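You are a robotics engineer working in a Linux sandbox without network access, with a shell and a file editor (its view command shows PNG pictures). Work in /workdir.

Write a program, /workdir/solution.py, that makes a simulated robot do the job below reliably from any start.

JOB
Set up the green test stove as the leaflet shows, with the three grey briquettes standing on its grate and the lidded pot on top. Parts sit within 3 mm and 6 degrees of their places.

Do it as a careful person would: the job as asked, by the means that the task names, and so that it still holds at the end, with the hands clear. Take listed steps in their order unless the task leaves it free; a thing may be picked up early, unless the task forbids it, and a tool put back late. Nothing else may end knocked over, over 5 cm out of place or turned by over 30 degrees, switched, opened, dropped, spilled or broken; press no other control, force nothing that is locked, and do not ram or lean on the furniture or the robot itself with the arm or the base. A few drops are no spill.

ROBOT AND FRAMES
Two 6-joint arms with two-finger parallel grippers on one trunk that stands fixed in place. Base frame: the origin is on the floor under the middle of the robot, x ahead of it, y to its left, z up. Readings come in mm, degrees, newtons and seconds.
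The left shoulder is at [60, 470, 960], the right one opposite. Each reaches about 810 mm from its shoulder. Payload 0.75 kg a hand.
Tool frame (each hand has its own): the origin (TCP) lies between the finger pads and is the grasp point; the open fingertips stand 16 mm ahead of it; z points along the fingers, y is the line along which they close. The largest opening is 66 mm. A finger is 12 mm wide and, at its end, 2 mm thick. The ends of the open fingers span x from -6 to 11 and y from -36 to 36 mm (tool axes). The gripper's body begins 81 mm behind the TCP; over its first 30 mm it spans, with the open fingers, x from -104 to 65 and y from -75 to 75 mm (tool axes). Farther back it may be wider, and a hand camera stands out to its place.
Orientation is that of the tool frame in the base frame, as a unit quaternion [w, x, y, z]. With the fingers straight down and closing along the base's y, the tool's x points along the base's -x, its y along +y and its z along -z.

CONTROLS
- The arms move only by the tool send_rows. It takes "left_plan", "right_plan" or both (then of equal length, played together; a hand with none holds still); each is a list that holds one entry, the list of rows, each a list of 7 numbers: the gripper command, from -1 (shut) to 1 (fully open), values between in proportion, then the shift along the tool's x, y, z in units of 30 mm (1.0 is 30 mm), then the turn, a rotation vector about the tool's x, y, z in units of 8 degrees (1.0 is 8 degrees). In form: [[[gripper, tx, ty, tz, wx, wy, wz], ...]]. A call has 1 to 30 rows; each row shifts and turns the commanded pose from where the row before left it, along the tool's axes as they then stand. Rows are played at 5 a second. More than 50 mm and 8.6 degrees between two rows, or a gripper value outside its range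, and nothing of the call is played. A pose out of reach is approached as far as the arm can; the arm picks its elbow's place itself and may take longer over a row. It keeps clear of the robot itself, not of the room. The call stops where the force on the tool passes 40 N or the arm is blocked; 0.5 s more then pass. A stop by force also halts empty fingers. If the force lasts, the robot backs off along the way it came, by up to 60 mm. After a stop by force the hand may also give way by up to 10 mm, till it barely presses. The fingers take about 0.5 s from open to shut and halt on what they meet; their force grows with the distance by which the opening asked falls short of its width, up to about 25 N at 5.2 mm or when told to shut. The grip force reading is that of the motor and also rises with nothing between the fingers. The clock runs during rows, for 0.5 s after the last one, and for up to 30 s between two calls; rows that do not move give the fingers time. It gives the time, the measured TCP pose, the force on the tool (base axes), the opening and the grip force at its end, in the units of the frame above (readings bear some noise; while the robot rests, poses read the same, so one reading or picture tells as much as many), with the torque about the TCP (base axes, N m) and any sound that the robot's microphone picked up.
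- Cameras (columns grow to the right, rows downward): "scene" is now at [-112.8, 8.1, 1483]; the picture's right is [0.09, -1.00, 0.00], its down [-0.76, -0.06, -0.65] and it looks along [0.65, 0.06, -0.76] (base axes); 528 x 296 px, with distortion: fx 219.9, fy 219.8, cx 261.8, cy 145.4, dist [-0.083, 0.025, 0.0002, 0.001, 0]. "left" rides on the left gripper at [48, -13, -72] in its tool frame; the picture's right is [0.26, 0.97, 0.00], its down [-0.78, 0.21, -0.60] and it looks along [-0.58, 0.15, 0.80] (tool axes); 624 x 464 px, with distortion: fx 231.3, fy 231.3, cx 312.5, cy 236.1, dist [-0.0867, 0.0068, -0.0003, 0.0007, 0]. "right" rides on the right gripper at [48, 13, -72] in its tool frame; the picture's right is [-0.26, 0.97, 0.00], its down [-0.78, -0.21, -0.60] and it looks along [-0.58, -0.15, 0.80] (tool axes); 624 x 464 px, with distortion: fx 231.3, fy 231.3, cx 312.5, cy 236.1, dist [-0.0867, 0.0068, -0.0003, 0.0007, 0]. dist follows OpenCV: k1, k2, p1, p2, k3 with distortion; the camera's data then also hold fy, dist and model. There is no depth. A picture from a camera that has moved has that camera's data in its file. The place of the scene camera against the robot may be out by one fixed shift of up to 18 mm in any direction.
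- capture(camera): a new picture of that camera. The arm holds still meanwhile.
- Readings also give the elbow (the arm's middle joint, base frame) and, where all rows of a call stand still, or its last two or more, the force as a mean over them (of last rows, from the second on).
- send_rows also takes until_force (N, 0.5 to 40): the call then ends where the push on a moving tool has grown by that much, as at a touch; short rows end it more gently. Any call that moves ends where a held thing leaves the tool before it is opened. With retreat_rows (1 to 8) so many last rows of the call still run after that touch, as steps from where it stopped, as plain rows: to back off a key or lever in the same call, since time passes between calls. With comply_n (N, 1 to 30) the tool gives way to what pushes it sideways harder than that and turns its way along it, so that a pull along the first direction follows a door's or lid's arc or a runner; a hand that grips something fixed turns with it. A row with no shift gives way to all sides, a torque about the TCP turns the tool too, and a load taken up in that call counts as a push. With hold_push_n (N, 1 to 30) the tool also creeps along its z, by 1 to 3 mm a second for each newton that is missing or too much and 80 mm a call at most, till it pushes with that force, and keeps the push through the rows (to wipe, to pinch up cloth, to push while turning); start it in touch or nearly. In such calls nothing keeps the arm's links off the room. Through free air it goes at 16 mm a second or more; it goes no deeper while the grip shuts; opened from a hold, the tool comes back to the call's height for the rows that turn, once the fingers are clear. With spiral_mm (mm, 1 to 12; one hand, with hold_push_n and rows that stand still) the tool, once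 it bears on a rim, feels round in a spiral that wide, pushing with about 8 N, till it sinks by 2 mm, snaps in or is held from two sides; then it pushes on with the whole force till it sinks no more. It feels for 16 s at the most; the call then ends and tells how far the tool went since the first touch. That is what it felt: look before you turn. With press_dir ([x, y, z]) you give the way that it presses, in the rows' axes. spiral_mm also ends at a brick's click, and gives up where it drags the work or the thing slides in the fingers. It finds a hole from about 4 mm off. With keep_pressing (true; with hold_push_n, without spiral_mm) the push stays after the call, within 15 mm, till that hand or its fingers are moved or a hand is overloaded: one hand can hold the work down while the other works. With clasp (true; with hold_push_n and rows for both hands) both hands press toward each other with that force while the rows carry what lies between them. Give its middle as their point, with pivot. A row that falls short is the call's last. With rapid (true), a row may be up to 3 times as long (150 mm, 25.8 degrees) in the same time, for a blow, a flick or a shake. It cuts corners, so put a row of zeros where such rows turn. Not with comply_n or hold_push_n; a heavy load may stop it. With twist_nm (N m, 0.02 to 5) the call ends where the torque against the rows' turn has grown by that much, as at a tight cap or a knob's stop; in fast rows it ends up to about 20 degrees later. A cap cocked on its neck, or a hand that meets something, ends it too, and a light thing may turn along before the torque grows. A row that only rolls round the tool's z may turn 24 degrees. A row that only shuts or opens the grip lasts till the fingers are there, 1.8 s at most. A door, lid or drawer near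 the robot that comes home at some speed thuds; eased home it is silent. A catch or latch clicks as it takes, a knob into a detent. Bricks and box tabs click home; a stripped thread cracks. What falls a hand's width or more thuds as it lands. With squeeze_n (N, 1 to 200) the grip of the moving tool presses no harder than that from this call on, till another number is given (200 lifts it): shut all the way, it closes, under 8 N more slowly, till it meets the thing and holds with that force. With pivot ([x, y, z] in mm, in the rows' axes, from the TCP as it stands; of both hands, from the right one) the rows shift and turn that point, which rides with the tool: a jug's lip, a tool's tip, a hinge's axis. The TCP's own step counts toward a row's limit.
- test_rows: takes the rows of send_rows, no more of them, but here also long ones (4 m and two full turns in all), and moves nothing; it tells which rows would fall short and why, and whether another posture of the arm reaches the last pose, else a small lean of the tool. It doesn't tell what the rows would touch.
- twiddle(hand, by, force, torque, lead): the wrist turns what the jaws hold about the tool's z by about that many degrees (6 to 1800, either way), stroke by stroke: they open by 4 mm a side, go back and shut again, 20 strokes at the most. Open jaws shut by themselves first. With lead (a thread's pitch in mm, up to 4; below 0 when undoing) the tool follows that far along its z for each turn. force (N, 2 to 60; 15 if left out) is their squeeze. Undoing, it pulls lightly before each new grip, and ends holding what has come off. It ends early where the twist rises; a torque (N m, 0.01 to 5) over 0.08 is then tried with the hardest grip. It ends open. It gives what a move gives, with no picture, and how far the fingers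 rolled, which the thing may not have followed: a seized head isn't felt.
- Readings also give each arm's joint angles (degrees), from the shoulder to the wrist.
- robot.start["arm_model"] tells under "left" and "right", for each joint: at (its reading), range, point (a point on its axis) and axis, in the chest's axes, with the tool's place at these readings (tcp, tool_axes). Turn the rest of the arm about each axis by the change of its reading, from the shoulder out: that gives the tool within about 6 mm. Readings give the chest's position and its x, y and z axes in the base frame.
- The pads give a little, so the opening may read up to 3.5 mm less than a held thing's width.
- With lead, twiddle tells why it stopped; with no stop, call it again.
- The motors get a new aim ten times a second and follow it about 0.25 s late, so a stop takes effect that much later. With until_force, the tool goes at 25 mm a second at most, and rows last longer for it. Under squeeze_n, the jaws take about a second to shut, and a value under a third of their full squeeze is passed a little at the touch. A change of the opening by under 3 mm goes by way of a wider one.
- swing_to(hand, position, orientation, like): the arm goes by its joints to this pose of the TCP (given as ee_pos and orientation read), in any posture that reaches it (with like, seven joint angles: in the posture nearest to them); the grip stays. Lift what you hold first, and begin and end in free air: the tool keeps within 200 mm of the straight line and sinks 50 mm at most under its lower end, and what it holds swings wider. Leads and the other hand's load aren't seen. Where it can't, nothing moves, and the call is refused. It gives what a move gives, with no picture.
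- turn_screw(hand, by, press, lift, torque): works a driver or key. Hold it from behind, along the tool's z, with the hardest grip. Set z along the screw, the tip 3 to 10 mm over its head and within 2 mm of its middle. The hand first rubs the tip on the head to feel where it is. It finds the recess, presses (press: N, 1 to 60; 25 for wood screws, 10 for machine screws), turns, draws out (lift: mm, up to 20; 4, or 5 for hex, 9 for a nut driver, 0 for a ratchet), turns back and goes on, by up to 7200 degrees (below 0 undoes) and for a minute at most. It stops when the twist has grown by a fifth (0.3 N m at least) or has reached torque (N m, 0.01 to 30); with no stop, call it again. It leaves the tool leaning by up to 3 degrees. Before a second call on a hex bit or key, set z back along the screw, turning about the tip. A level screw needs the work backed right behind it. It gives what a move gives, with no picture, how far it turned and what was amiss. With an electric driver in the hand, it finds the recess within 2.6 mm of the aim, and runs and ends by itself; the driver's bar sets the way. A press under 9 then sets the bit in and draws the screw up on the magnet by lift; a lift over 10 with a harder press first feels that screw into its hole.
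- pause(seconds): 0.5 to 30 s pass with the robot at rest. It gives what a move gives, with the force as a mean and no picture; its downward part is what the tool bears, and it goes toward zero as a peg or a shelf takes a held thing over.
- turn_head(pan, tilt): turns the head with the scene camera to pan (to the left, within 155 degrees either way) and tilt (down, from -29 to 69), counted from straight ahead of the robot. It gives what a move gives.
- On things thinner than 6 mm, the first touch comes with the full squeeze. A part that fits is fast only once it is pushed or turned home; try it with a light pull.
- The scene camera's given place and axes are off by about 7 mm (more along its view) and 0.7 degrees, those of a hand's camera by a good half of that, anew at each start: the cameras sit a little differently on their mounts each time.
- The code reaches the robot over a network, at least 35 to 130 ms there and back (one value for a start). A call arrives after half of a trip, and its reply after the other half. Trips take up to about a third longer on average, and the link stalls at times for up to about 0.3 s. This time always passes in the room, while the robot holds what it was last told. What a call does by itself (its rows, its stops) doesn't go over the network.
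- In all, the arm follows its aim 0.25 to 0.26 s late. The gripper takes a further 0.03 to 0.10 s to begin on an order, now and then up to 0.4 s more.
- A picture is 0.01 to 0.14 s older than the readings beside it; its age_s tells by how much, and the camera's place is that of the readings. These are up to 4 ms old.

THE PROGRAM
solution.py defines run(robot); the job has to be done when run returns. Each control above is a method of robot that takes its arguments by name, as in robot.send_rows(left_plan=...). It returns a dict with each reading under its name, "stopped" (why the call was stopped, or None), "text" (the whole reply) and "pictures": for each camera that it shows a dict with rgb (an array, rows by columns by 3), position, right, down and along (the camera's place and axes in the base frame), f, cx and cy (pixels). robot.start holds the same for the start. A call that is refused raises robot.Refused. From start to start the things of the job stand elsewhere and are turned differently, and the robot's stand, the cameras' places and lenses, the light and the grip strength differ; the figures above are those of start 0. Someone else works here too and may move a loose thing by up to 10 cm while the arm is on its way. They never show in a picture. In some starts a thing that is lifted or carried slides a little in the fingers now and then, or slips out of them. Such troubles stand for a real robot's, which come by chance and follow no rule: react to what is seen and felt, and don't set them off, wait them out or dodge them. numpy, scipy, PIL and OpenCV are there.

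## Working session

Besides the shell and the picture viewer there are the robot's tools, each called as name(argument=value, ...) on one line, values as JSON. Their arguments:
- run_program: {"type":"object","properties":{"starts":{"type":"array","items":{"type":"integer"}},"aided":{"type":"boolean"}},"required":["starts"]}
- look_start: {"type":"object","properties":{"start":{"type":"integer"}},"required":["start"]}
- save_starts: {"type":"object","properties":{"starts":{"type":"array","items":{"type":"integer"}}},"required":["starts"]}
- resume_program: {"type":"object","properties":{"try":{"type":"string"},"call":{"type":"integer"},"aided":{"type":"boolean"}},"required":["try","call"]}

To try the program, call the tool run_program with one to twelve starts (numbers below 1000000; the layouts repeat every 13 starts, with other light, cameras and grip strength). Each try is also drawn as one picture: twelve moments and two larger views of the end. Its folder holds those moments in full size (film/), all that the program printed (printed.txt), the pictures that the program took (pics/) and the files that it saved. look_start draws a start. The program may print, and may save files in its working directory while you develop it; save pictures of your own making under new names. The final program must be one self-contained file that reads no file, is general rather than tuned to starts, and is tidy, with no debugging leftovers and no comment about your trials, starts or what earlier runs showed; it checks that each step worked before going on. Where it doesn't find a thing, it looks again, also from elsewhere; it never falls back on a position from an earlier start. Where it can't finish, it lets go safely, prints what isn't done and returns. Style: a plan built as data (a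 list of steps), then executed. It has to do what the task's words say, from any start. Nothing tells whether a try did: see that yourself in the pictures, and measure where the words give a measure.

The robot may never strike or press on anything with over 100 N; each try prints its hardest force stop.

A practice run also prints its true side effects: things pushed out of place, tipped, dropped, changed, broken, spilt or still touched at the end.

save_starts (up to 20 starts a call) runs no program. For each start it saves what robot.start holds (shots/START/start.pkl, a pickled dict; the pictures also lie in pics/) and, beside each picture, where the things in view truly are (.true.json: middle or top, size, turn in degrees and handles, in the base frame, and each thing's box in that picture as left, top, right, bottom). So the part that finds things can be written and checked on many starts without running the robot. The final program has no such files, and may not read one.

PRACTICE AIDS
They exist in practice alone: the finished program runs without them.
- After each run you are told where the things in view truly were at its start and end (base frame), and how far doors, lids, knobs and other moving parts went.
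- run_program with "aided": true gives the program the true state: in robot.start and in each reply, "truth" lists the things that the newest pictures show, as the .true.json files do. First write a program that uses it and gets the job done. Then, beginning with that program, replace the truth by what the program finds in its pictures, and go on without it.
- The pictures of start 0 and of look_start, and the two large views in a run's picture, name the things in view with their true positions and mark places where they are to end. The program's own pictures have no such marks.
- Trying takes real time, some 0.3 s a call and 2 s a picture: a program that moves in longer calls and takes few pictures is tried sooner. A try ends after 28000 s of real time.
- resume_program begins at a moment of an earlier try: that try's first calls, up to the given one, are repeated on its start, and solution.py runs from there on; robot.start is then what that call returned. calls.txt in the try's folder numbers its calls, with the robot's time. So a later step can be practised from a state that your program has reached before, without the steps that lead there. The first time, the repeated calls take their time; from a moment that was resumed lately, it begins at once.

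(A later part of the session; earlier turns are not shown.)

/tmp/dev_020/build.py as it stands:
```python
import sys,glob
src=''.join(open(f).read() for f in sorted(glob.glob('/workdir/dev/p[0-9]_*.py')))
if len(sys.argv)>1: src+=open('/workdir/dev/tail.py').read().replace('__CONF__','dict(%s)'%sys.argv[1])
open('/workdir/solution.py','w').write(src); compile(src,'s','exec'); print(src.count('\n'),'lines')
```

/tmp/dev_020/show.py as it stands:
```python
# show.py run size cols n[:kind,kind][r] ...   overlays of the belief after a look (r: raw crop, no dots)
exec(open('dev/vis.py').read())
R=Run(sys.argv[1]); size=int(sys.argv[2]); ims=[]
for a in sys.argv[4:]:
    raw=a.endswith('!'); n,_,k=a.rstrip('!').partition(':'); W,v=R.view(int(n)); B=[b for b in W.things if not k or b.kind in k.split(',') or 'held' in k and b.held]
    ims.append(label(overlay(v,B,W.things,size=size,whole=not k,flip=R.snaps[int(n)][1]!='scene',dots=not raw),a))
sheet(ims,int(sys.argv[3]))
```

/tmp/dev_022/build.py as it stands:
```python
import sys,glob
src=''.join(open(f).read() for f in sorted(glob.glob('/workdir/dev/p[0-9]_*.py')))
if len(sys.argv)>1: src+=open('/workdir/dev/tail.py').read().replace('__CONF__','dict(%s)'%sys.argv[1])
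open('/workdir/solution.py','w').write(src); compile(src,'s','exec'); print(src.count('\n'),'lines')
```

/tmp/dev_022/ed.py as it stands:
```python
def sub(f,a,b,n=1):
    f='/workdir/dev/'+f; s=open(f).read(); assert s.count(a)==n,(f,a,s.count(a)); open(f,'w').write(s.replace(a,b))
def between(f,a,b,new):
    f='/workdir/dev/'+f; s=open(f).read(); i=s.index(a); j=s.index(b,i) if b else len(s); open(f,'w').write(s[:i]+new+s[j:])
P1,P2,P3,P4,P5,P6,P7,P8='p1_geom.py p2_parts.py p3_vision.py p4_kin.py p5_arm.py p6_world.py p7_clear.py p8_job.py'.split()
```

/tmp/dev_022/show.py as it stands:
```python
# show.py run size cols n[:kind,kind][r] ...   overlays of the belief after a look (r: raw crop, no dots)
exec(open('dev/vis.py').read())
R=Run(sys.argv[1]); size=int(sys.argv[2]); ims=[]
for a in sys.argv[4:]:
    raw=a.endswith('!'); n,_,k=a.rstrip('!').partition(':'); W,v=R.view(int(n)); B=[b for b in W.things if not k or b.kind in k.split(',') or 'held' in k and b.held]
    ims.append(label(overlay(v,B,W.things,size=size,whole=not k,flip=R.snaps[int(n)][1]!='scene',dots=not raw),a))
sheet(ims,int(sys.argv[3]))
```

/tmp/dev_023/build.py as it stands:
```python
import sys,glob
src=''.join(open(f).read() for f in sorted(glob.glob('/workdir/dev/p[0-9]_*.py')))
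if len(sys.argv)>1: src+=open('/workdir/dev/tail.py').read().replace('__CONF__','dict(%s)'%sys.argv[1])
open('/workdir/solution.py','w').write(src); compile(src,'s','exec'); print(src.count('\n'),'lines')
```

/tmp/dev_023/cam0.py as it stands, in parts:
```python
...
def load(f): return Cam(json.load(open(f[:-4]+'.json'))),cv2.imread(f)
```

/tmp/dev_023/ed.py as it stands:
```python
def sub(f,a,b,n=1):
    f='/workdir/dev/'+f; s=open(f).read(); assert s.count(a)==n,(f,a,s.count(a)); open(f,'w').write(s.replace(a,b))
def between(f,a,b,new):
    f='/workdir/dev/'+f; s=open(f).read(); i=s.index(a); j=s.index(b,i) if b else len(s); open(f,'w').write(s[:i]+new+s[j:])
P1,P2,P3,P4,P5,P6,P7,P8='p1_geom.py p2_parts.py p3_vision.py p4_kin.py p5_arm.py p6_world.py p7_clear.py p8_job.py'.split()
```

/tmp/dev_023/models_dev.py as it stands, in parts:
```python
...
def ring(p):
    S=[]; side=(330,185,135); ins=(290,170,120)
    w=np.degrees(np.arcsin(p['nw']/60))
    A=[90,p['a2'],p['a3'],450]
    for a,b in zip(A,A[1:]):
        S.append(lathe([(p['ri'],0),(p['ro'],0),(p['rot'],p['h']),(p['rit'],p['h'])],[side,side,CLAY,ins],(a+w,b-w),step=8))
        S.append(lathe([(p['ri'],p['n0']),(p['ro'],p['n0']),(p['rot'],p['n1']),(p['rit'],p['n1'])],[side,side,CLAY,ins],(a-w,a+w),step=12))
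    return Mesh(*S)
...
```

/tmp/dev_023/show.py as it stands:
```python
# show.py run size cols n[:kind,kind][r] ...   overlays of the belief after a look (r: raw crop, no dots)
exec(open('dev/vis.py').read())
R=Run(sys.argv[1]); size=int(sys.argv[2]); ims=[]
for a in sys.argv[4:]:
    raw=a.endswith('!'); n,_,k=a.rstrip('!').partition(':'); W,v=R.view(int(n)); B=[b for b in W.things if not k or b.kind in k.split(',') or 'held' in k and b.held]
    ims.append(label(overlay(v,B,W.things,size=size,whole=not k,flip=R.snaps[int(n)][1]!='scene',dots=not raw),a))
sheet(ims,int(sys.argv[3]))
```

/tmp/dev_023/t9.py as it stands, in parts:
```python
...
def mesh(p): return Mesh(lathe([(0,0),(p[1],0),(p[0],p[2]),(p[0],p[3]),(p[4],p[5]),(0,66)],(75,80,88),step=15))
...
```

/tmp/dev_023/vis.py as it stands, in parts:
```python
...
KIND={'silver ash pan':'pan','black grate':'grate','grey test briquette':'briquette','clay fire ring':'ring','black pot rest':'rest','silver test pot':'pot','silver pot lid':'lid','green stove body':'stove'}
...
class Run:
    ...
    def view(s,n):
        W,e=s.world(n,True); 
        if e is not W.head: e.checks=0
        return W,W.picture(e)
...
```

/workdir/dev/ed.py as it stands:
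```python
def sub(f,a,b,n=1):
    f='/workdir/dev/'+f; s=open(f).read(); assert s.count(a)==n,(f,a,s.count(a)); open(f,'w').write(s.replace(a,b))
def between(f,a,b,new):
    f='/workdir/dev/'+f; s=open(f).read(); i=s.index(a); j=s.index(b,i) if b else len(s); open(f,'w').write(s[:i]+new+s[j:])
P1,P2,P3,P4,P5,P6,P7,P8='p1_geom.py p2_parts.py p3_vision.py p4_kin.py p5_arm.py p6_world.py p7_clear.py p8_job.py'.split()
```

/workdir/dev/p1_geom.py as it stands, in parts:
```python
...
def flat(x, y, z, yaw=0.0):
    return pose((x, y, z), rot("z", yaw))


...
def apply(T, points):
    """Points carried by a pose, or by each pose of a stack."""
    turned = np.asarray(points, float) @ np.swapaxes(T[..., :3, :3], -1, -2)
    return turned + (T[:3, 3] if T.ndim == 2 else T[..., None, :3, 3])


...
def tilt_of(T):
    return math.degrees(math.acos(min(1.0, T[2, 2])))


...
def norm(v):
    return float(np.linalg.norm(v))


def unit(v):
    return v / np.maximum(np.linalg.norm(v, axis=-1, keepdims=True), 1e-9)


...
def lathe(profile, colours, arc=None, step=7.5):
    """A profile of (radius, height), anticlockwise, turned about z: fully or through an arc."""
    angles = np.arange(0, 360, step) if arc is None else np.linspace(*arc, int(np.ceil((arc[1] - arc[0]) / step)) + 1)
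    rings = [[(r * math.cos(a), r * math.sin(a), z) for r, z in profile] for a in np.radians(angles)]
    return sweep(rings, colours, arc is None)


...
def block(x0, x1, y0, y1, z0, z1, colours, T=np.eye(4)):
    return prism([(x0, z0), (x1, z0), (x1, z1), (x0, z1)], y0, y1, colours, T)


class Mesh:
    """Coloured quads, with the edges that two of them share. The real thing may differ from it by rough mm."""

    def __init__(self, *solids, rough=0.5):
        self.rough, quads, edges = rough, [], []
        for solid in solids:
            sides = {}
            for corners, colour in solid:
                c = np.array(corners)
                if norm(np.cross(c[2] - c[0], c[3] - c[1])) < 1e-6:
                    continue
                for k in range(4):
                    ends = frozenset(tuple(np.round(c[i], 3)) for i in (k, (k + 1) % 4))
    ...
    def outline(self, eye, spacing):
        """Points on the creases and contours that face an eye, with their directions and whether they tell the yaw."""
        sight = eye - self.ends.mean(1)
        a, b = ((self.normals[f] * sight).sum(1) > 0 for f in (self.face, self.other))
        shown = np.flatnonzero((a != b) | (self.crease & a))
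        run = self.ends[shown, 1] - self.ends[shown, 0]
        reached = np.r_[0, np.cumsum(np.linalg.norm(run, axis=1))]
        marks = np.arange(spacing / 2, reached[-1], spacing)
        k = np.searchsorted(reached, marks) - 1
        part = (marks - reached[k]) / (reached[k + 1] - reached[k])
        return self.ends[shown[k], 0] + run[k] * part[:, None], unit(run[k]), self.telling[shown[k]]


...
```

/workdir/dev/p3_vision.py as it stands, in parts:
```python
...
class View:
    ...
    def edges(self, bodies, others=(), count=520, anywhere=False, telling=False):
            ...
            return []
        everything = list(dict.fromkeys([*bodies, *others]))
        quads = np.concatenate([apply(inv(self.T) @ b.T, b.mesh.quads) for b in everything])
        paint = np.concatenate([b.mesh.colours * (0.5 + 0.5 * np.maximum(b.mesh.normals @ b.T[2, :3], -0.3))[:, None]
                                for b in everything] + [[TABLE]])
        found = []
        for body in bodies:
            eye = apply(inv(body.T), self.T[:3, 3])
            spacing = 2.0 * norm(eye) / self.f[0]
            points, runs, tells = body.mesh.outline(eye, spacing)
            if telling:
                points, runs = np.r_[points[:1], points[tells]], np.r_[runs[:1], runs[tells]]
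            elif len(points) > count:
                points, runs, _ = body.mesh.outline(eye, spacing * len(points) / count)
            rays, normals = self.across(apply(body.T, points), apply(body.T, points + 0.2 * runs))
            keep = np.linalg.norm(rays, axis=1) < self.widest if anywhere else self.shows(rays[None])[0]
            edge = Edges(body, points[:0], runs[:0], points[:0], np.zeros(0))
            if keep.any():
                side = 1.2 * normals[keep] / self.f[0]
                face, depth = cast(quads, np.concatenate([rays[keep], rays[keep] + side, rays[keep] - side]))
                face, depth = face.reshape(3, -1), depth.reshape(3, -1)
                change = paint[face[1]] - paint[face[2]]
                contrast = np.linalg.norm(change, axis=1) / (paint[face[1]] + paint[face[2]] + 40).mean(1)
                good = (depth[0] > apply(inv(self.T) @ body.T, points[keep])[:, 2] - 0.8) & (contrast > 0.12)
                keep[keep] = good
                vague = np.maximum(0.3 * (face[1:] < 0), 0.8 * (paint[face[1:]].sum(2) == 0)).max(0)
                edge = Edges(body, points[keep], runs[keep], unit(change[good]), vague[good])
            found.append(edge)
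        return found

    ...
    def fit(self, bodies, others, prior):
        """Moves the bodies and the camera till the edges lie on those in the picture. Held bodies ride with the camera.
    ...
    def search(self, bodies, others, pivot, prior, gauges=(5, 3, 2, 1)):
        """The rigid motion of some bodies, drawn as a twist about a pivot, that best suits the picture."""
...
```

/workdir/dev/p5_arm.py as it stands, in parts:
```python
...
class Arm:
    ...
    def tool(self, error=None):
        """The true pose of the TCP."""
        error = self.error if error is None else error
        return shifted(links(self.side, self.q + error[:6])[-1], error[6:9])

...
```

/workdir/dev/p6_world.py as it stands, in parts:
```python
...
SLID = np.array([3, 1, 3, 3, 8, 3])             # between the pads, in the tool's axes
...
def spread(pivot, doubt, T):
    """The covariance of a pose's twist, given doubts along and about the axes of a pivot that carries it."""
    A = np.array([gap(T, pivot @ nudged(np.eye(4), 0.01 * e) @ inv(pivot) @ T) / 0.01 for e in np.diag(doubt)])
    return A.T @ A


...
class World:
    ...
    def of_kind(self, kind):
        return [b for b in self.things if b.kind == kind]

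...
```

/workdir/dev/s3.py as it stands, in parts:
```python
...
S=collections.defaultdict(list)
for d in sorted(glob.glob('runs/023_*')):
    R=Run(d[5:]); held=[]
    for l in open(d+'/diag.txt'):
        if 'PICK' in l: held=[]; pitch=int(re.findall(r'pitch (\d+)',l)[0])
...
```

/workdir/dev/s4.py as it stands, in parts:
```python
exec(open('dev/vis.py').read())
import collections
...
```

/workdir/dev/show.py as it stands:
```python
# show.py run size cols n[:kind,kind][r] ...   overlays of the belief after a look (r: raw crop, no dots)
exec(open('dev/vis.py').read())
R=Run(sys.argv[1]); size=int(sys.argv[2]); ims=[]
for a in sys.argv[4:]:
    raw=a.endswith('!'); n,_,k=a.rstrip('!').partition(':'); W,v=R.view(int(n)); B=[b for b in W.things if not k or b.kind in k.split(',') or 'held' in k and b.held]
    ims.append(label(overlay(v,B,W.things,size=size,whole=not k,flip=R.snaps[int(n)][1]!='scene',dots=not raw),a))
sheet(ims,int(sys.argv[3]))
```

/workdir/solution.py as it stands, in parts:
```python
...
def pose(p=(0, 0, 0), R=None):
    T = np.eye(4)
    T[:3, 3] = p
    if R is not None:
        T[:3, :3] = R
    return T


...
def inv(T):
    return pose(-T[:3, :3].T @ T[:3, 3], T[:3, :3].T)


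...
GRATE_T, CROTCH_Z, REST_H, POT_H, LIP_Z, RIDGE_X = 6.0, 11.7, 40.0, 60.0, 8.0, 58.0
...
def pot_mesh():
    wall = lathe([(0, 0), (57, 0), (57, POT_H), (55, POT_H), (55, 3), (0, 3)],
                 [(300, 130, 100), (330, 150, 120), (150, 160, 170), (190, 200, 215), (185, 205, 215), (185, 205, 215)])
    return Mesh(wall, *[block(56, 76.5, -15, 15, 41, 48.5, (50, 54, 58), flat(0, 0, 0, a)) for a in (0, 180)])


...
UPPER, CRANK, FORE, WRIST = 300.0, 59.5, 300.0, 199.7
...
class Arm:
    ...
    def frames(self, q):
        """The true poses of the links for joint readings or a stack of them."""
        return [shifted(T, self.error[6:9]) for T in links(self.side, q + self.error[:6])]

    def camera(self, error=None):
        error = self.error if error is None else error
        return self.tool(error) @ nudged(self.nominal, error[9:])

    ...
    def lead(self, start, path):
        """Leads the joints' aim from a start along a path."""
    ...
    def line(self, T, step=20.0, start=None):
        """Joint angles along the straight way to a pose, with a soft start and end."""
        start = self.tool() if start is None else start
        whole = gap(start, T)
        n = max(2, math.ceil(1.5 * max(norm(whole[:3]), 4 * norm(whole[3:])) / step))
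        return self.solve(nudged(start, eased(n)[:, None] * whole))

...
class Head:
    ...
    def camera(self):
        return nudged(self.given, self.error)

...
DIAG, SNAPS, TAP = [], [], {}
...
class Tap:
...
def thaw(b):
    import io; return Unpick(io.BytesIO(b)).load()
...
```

```bash
cd /workdir && python3 dev/show.py 028_start41 420 3 540:pot 546:pot 549:pot 574:pot 595:pot 635:pot,lid
```

```text
(no output)
```

View /workdir/pics/m.png

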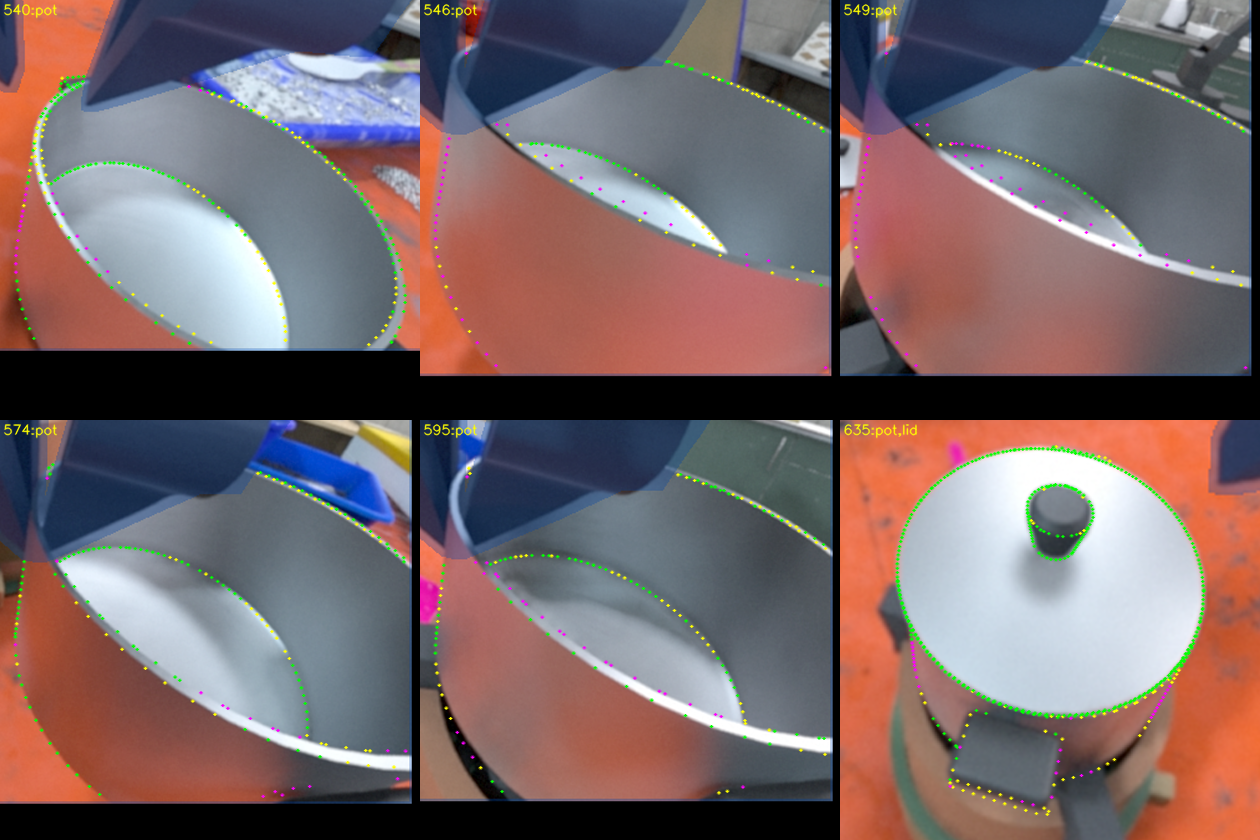

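```bash
cd /workdir && cp -r dev /tmp/dev_028 && cat > /tmp/e.py <<'E'
exec(open('dev/ed.py').read())
sub(P1,'''The real thing may differ from it by rough mm."""

    def __init__(self, *solids, rough=0.5):
        self.rough, quads, edges = rough, [], []''','''The real thing may differ from it by rough mm,
    and the more gloss it has, the less its colours tell which side of an edge is the brighter."""

    def __init__(self, *solids, rough=0.5, gloss=0.0):
        self.rough, self.gloss, quads, edges = rough, gloss, [], []''')
sub(P1,'''"""Points on the creases and contours that face an eye, with their directions and whether they tell the yaw."""''','''"""Points, so many radians apart, on the creases and contours that face an eye; their directions; whether they tell the yaw."""''')
sub(P1,"np.cumsum(np.linalg.norm(run, axis=1))]","np.cumsum(np.linalg.norm(run, axis=1) / np.linalg.norm(sight[shown], axis=1))]")
sub(P3,"spacing = 2.0 * norm(eye) / self.f[0]","spacing = 2.0 / self.f[0]")
sub(P3,"(paint[face[1:]].sum(2) == 0)).max(0)","(paint[face[1:]].sum(2) == 0)).max(0, initial=body.mesh.gloss)")
E
python3 /tmp/e.py; grep -n "POT_H\b.*=\|POT_H," dev/p2_parts.py | head -2 | cut -c1-200; cat > dev/s5.py <<'E'
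# close views of the pot: free fit per view under mesh variants
exec(open('dev/vis.py').read())
import re
def pot(ro=57,ri=55,h=60,rb=57,rf=55,zf=3,gloss=0,rim=(150,160,170)):
    wall = lathe([(0, 0), (rb, 0), (ro, h), (ri, h), (rf, zf), (0, zf)],[(300, 130, 100), (330, 150, 120), rim, (190, 200, 215), (185, 205, 215), (185, 205, 215)])
    return Mesh(wall, *[block(56, 76.5, -15, 15, 41, 48.5, (50, 54, 58), flat(0, 0, 0, a)) for a in (0, 180)],gloss=gloss)
V=[]
for d in sorted(glob.glob('runs/028_*')+glob.glob('runs/023_*')):
    R=None; k=0
    for l in open(d+'/diag.txt'):
        if 'PICK pot' in l: k=0
        if ' PO' in l and 'off' in l and k<3:
            R=R or Run(d[5:]); n=int(l.split()[0]); t={KIND.get(x['name']):x for x in R.snaps[n][4]}
            if 'pot' in t and 'stove' in t and norm(np.subtract(t['pot']['centre'],t['stove']['centre'])[:2])<8:
                W,v=R.view(n); V.append((W,v,np.subtract(t['pot']['centre'],t['stove']['centre'])+(0,0,5.3),d[5:]+':%d'%n)); k+=1
def test(**k):
    M=pot(**k); E=[]; res=[]
    for W,v,t,name in V:
        b=W.of_kind('pot')[0]; arm=[a for a in W.arms if a.load][0]; home,cam=b.T,v.T; b.mesh=M
        best=None
        for s in (0,1):
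            b.T=home
            if s: b.T=v.search([b],W.things,arm.tool(),spread(arm.tool(),0.5*SLID,arm.tool()))@home
            v.fit([b],W.things,block_diag(spread(arm.tool(),0.4*SLID,b.T),1e-6*np.eye(6))); v.T=cam
            if not best or b.match>best[0]: best=(b.match,b.T)
        b.T=best[1]; e=apply(b.T,(0,0,30))-W.of_kind('stove')[0].T[:3,3]-t
        x=unit(-arm.tool()[:3,0]*(1,1,0)); y=unit((b.T-arm.tool())[:3,3]*(1,1,0))
        E.append((best[0],e@x,e@y,e[2],tilt_of(b.T))); b.T=home
    E=np.array(E); print(k,len(E),'match %.2f min %.2f'%(E[:,0].mean(),E[:,0].min()),'err',E[:,1:].mean(0),'sd',E[:,1:].std(0),flush=True)
for a in sys.argv[1:]: eval('test(%s)'%a)
E
export OMP_NUM_THREADS=1; (python3 dev/s5.py "" "gloss=0.9" "gloss=0.7,rim=(270,280,290)" > /tmp/o1 2>&1 & python3 dev/s5.py "gloss=0.9,h=59.3" "gloss=0.9,ri=54.5,rf=54.5" "gloss=0.9,ro=57.5,rb=57.5,ri=55.5,rf=55.5" > /tmp/o2 2>&1; wait); cat /tmp/o1 /tmp/o2
```

```text
10:GRATE_T, CROTCH_Z, REST_H, POT_H, LIP_Z, RIDGE_X = 6.0, 11.7, 40.0, 60.0, 8.0, 58.0
{} 61 match 0.69 min 0.14 err [ 0.23  0.96 30.9   0.98] sd [1.41 0.88 3.72 1.43]
{'gloss': 0.9} 61 match 0.77 min 0.18 err [ 0.45  0.88 31.03  0.87] sd [1.21 0.85 3.48 1.04]
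{'gloss': 0.7, 'rim': (270, 280, 290)} 61 match 0.76 min 0.25 err [ 0.51  0.88 31.05  1.15] sd [1.26 0.81 3.43 2.38]
{'gloss': 0.9, 'h': 59.3} 61 match 0.79 min 0.27 err [ 0.47  0.71 31.68  1.24] sd [1.37 0.87 3.33 3.16]
{'gloss': 0.9, 'ri': 54.5, 'rf': 54.5} 61 match 0.63 min 0.27 err [ 0.41  1.   31.03  1.  ] sd [1.19 0.81 3.56 1.08]
{'gloss': 0.9, 'ro': 57.5, 'rb': 57.5, 'ri': 55.5, 'rf': 55.5} 61 match 0.76 min 0.25 err [ 1.04  1.17 30.79  1.07] sd [1.4  0.96 4.08 2.83]
```

```bash
cd /workdir && python3 - <<'E'
s=open('dev/s5.py').read()
s=s.replace("+(0,0,5.3)","+(0,0,35.3)").replace("'err',E[:,1:].mean(0),'sd',E[:,1:].std(0)","'err',np.median(E[:,1:],0),'mad',1.5*np.median(np.abs(E[:,1:]-np.median(E[:,1:],0)),0)").replace("gloss=0,rim","gloss=0.9,rim")
open('dev/s5.py','w').write(s)
E
export OMP_NUM_THREADS=1; (python3 dev/s5.py "" "zf=2" "ri=55.3,rf=55.3" "ro=56.7,rb=56.7" "zf=2,ri=55.3,rf=55.3" > /tmp/o1 2>&1 & python3 dev/s5.py "zf=4" "h=59" "h=60.7" "rf=54" "rb=56" > /tmp/o2 2>&1; wait); cat /tmp/o1 /tmp/o2
```

```text
{} 61 match 0.77 min 0.18 err [0.38 0.87 0.35 0.55] mad [0.96 0.61 0.88 0.4 ]
{'zf': 2} 61 match 0.74 min 0.24 err [0.4  0.8  0.77 0.8 ] mad [1.1  0.74 1.15 0.55]
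{'ri': 55.3, 'rf': 55.3} 61 match 0.79 min 0.27 err [0.51 0.78 0.49 0.5 ] mad [0.9  0.57 0.74 0.27]
{'ro': 56.7, 'rb': 56.7} 61 match 0.78 min 0.29 err [0.22 0.74 0.49 0.49] mad [0.93 0.61 0.97 0.3 ]
{'zf': 2, 'ri': 55.3, 'rf': 55.3} 61 match 0.76 min 0.28 err [0.53 0.77 0.54 0.71] mad [1.08 0.64 1.11 0.58]
{'zf': 4} 61 match 0.78 min 0.29 err [0.33 0.58 0.63 0.59] mad [0.72 0.47 0.73 0.36]
{'h': 59} 61 match 0.78 min 0.25 err [0.29 0.54 1.76 0.54] mad [0.66 0.64 0.63 0.29]
{'h': 60.7} 61 match 0.74 min 0.24 err [ 0.54  1.08 -0.2   0.78] mad [1.09 0.59 1.12 0.57]
{'rf': 54} 61 match 0.73 min 0.27 err [0.47 0.91 0.6  0.8 ] mad [1.21 0.9  1.18 0.58]
{'rb': 56} 61 match 0.75 min 0.22 err [0.02 0.4  0.48 0.8 ] mad [0.65 0.5  1.07 0.41]
```

```bash
cd /workdir && export OMP_NUM_THREADS=1; (python3 dev/s5.py "ro=56.8,ri=55.2,rf=55.2,zf=4,rb=56.4" "ro=56.7,ri=55.2,rf=55.2,zf=3.7,rb=56.7"  > /tmp/o1 2>&1 & python3 dev/s5.py "ro=56.6,ri=55.0,rf=55.0,zf=4,rb=56.6" "ro=56.8,ri=55.3,rf=55.3,zf=4.6,rb=56.5" > /tmp/o2 2>&1; wait); cat /tmp/o1 /tmp/o2; grep -v "aim \[" runs/028_start47/diag.txt | sed -n '/fire ring/,$p' | sed 's/  */ /g' | cut -c1-140 | grep -v TROUBLE | head -16;  grep -v "aim \[" runs/028_start42/diag.txt | sed -n '/fire ring/,/not go in/p' | sed 's/  */ /g; s/ [bgpl][rae][0-9]*!\?//g' | cut -c1-140 | head -12
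```

```text
{'ro': 56.8, 'ri': 55.2, 'rf': 55.2, 'zf': 4, 'rb': 56.4} 61 match 0.78 min 0.24 err [0.12 0.32 0.95 0.71] mad [0.73 0.58 0.89 0.39]
{'ro': 56.7, 'ri': 55.2, 'rf': 55.2, 'zf': 3.7, 'rb': 56.7} 61 match 0.78 min 0.25 err [0.2  0.46 0.79 0.6 ] mad [0.81 0.43 0.8  0.32]
{'ro': 56.6, 'ri': 55.0, 'rf': 55.0, 'zf': 4, 'rb': 56.6} 61 match 0.78 min 0.28 err [0.07 0.36 0.83 0.61] mad [0.72 0.61 0.75 0.33]
{'ro': 56.8, 'ri': 55.3, 'rf': 55.3, 'zf': 4.6, 'rb': 56.5} 61 match 0.77 min 0.27 err [0.12 0.12 0.88 0.82] mad [0.64 0.45 0.68 0.34]
 305 567 STEP set the fire ring on the keys
 305 567 PICK ring [525.9 -40.8 750.5] left pitch 45 w 10 cost 17.7 to goal
 308 574 jaws 25 -> 25.3
 309 574 look left ri82 li91
 311 577 look left ri90
 314 582 jaws 0 -> 10.0
 315 582 look left ri75
 316 585 STOPPED stopped in row 9 (left hand): the force on the tool passed its limit at 40 [67, 101]
 318 587 STOPPED stopped in row 4 (left hand): the force on the tool passed its limit at 40 [68, 101]
 320 589 STOPPED stopped in row 4 (left hand): the force on the tool passed its limit at 40 [68, 101]
 322 591 STOPPED stopped in row 4 (left hand): the force on the tool passed its limit at 40 [68, 101]
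 322 591 again
 324 594 STOPPED stopped in row 4 (left hand): the force on the tool passed its limit at 40 [70, 101]
 326 596 STOPPED stopped in row 5 (left hand): the force on the tool passed its limit at 40 [72, 101]
 328 598 STOPPED stopped in row 4 (left hand): the force on the tool passed its limit at 40 [72, 102]
 330 600 STOPPED stopped in row 4 (left hand): the force on the tool passed its limit at 40 [73, 102]
 350 638 STEP set the fire ring on the keys
 350 638 PICK ring [425.6 -82.8 750.8] right pitch 45 w 10 cost 14.3 to goal
 355 656 jaws 25 -> 24.7
 356 656 look right ri83 li98
 358 658 look right ri92 li100
 362 664 jaws 0 -> 8.8
 363 664 look right ri77
 364 668 weight ring 15.2
 365 668 look right RI84 | slid [ 1.1 -2.5 2.8 2.1 -0. -1. ] tilt 2.7 true 3
 367 673 look right RI75 li87 | slid [ 1.7 -2.9 2.8 2.4 0.2 -1.2] tilt 0.4 true 0 off [-1.2 -1.1 80.1]
 369 675 look right RI76 li83 | slid [ 1.7 -2.9 2.8 2.4 0.2 -1.2] tilt 0.2 true 1 off [ 0.1 0.5 45.3]
 371 678 look right RI72 li77 | slid [ 1.7 -2.9 2.8 2.4 0.2 -1.2] tilt 0.3 true 1 off [ 0.6 2.1 15.1]
```

```bash
cd /workdir && cat > /tmp/e.py <<'E'
exec(open('dev/ed.py').read())
sub(P2,"[(0, 0), (57, 0), (57, POT_H), (55, POT_H), (55, 3), (0, 3)]","[(0, 0), (56.6, 0), (56.8, POT_H), (55.2, POT_H), (55.2, 4), (0, 4)]")
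sub(P2,"flat(0, 0, 0, a)) for a in (0, 180)])\n","flat(0, 0, 0, a)) for a in (0, 180)], gloss=0.9)\n")
E
python3 /tmp/e.py; cat > dev/x_lift.py <<'E'

def run(robot):
    TAP['r'] = r = Tap(robot); TAP['saves'] = {}
    sn = {s[0]: s for s in pickle.load(open('/workdir/runs/028_start47/log.pkl', 'rb'))[0]}
    w = thaw(sn[315][3]); arm = w.arms[0]; ring = w.of_kind('ring')[0]
    arm.load, arm.hold, arm.width, arm.awkward, ring.held = ring, inv(arm.camera()) @ ring.T, arm.opening, False, True
    home = arm.tool(); h = np.radians(arm.q[0]); u = np.array([np.cos(h), np.sin(h), 0]); out = open('x.txt', 'w')
    def go(tag, d2, d3):
        q = arm.q + (0, d2, d3, 0, 0, 0); T = pose(arm.frames(q)[4][:3, 3] + WRIST * home[:3, 2], home[:3, :3]); s = ''
        try: arm.lead(arm.q, arm.line(T, 14))
        except Trouble as t: s = 'STOP'
        F = np.array(r.last['left_force'])
        print(tag, d2, d3, 'z %.0f' % (arm.tool()[2, 3] - home[2, 3]), arm.q[1:3], 'rad %.0f tan %.0f z %.0f' % (F @ u, F @ np.cross((0, 0, 1), u), F[2]), s, file=out, flush=True)
    print(arm.q, file=out)
    for d in ((-3, -1), (-4, -1), (0.7, 5), (-5, -0.7), (-3, 0), (-2, 2), (-2, 2), (2, -2), (2, -2), (1, 2), (-5, -0.7), (0.7, 8), (-6, -0.7), (-3, 4), (0.7, 8), (-6, -0.7), (-3, 4), (-3, 4)):
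        go('', *d)
E
python3 dev/build.py "" && cat dev/x_lift.py >> solution.py
```

```text
1926 lines
```

resume_program(try="028_start47", call=315, aided=true)

```text
start 47: the program ran to its end; ended at 622 s after 26 calls; force stops 9, the hardest at 40 N; side effects: st pot is still touched; picture: runs/029_start47/film.png
truly, at the start (base frame, mm): silver ash pan middle [391.0, -185.0, 764.0], turned -68.0 degrees; black grate middle [551.0, 326.0, 774.0], turned -100.0 degrees; grey test briquette middle [343.0, -73.0, 783.0], turned -93.0 degrees; grey test briquette middle [413.0, -45.0, 783.0], turned 173.0 degrees; grey test briquette middle [521.0, -171.0, 783.0], turned 77.0 degrees; clay fire ring middle [516.0, -43.0, 787.0], turned -92.0 degrees; black pot rest middle [356.0, 50.0, 770.0], turned -16.0 degrees; black pot rest middle [344.0, 165.0, 770.0], turned 14.0 degrees; black pot rest middle [395.0, 288.0, 770.0], turned -165.0 degrees; silver test pot middle [738.0, 248.0, 780.0], turned 173.0 degrees; silver pot lid middle [660.0, -93.0, 768.0], turned -91.0 degrees; green stove body middle [500.0, 150.0, 785.0], turned -45.0 degrees; pink serving spoon middle [697.0, 88.0, 757.0], turned 166.0 degrees
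truly, at the end (base frame, mm): silver ash pan middle [482.0, 133.0, 770.0], turned -46.0 degrees; black grate middle [500.0, 150.0, 824.0], turned 120.0 degrees; grey test briquette middle [483.0, 132.0, 839.0], turned 110.0 degrees; grey test briquette middle [493.0, 179.0, 839.0], turned 53.0 degrees; clay fire ring middle [457.0, 20.0, 846.0], turned -91.0 degrees; black pot rest middle [333.0, 72.0, 770.0], turned -2.0 degrees; black pot rest middle [344.0, 165.0, 770.0], turned 14.0 degrees; black pot rest middle [395.0, 288.0, 770.0], turned -165.0 degrees; silver test pot middle [738.0, 248.0, 780.0], turned 173.0 degrees; silver pot lid middle [660.0, -93.0, 768.0], turned -91.0 degrees; green stove body middle [500.0, 151.0, 785.0], turned -45.0 degrees; pink serving spoon middle [697.0, 88.0, 757.0], turned 166.0 degrees
```

```bash
cd /workdir && cat runs/029_start47/x.txt
```

```text
[-49.8  50.4  68.1 -39.2  23.7  59.2]
 -3 -1 z 2 [50.4 66.8] rad 6 tan 1 z -0 STOP
 -4 -1 z 3 [50.3 66.1] rad 9 tan 0 z 2 STOP
 0.7 5 z -0 [49.8 70.5] rad 18 tan 1 z 2 
 -5 -0.7 z 0 [49.1 70.4] rad 1 tan 2 z 1 STOP
 -3 0 z 0 [48.9 70.4] rad 6 tan 1 z 0 STOP
 -2 2 z 1 [48.1 72.1] rad -2 tan 0 z 0 STOP
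 -2 2 z 1 [47.3 73.7] rad -2 tan -0 z 0 STOP
 2 -2 z 2 [48.6 71.7] rad -12 tan -0 z -1 
 2 -2 z 1 [49.9 69.6] rad -7 tan -1 z -3 
 1 2 z 0 [49.6 71. ] rad 18 tan 1 z -1 
 -5 -0.7 z 1 [49.  70.4] rad 7 tan -1 z 1 STOP
 0.7 8 z 1 [46.9 77.2] rad 16 tan -1 z 8 
 -6 -0.7 z 2 [45.8 76.8] rad 5 tan -0 z 1 STOP
 -3 4 z 3 [43.7 80.8] rad 13 tan -0 z -11 
 0.7 8 z 2 [41.7 87.9] rad 12 tan -1 z 7 
 -6 -0.7 z 46 [35.7 87.3] rad -4 tan -1 z -6 
 -3 4 z 52 [32.7 91.4] rad 7 tan -2 z -8 
 -3 4 z 59 [29.8 95.1] rad 11 tan -2 z -7 
```

```bash
cd /workdir && ls && ls dev && wc -l dev/p*.py
```

```text
dev
pics
runs
shots
solution.py
start0
tl.py
base0.py
build.py
cam0.py
e1.py
e2.py
e3.py
e4.py
e5.py
e6.py
e7.py
e8.py
ed.py
f1.py
f2.py
f3.py
f4.py
g1.py
g2.py
g3.py
g4.py
g5.py
k1.py
k2.py
k3.py
k4.py
k5.py
k6.py
k7.py
kin.pkl
kin.py
kin_007_start0.pkl
kin_007_start1.pkl
kin_007_start3.pkl
layouts.pkl
models_dev.py
mont.py
old_p3.py
p1_geom.py
p2_parts.py
p3_vision.py
p4_kin.py
p5_arm.py
p6_world.py
p7_clear.py
p8_job.py
s1.py
s2.py
s3.py
s4.py
s5.py
shape.py
show.py
sum.py
t1.py
t10.py
t2.py
t3.py
t4.py
t5.py
t6.py
t7.py
t8.py
t9.py
tail.py
vis.py
x_fric.py
x_lift.py
x_self.py
  173 dev/p1_geom.py
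   78 dev/p2_parts.py
  287 dev/p3_vision.py
   60 dev/p4_kin.py
  196 dev/p5_arm.py
  294 dev/p6_world.py
  296 dev/p7_clear.py
  427 dev/p8_job.py
 1811 total
## trunk plate: x<180, z<848 incl. robot margin (all y)
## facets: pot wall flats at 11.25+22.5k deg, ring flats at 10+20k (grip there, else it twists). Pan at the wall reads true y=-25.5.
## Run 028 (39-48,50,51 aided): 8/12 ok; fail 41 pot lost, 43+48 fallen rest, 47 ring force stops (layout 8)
```

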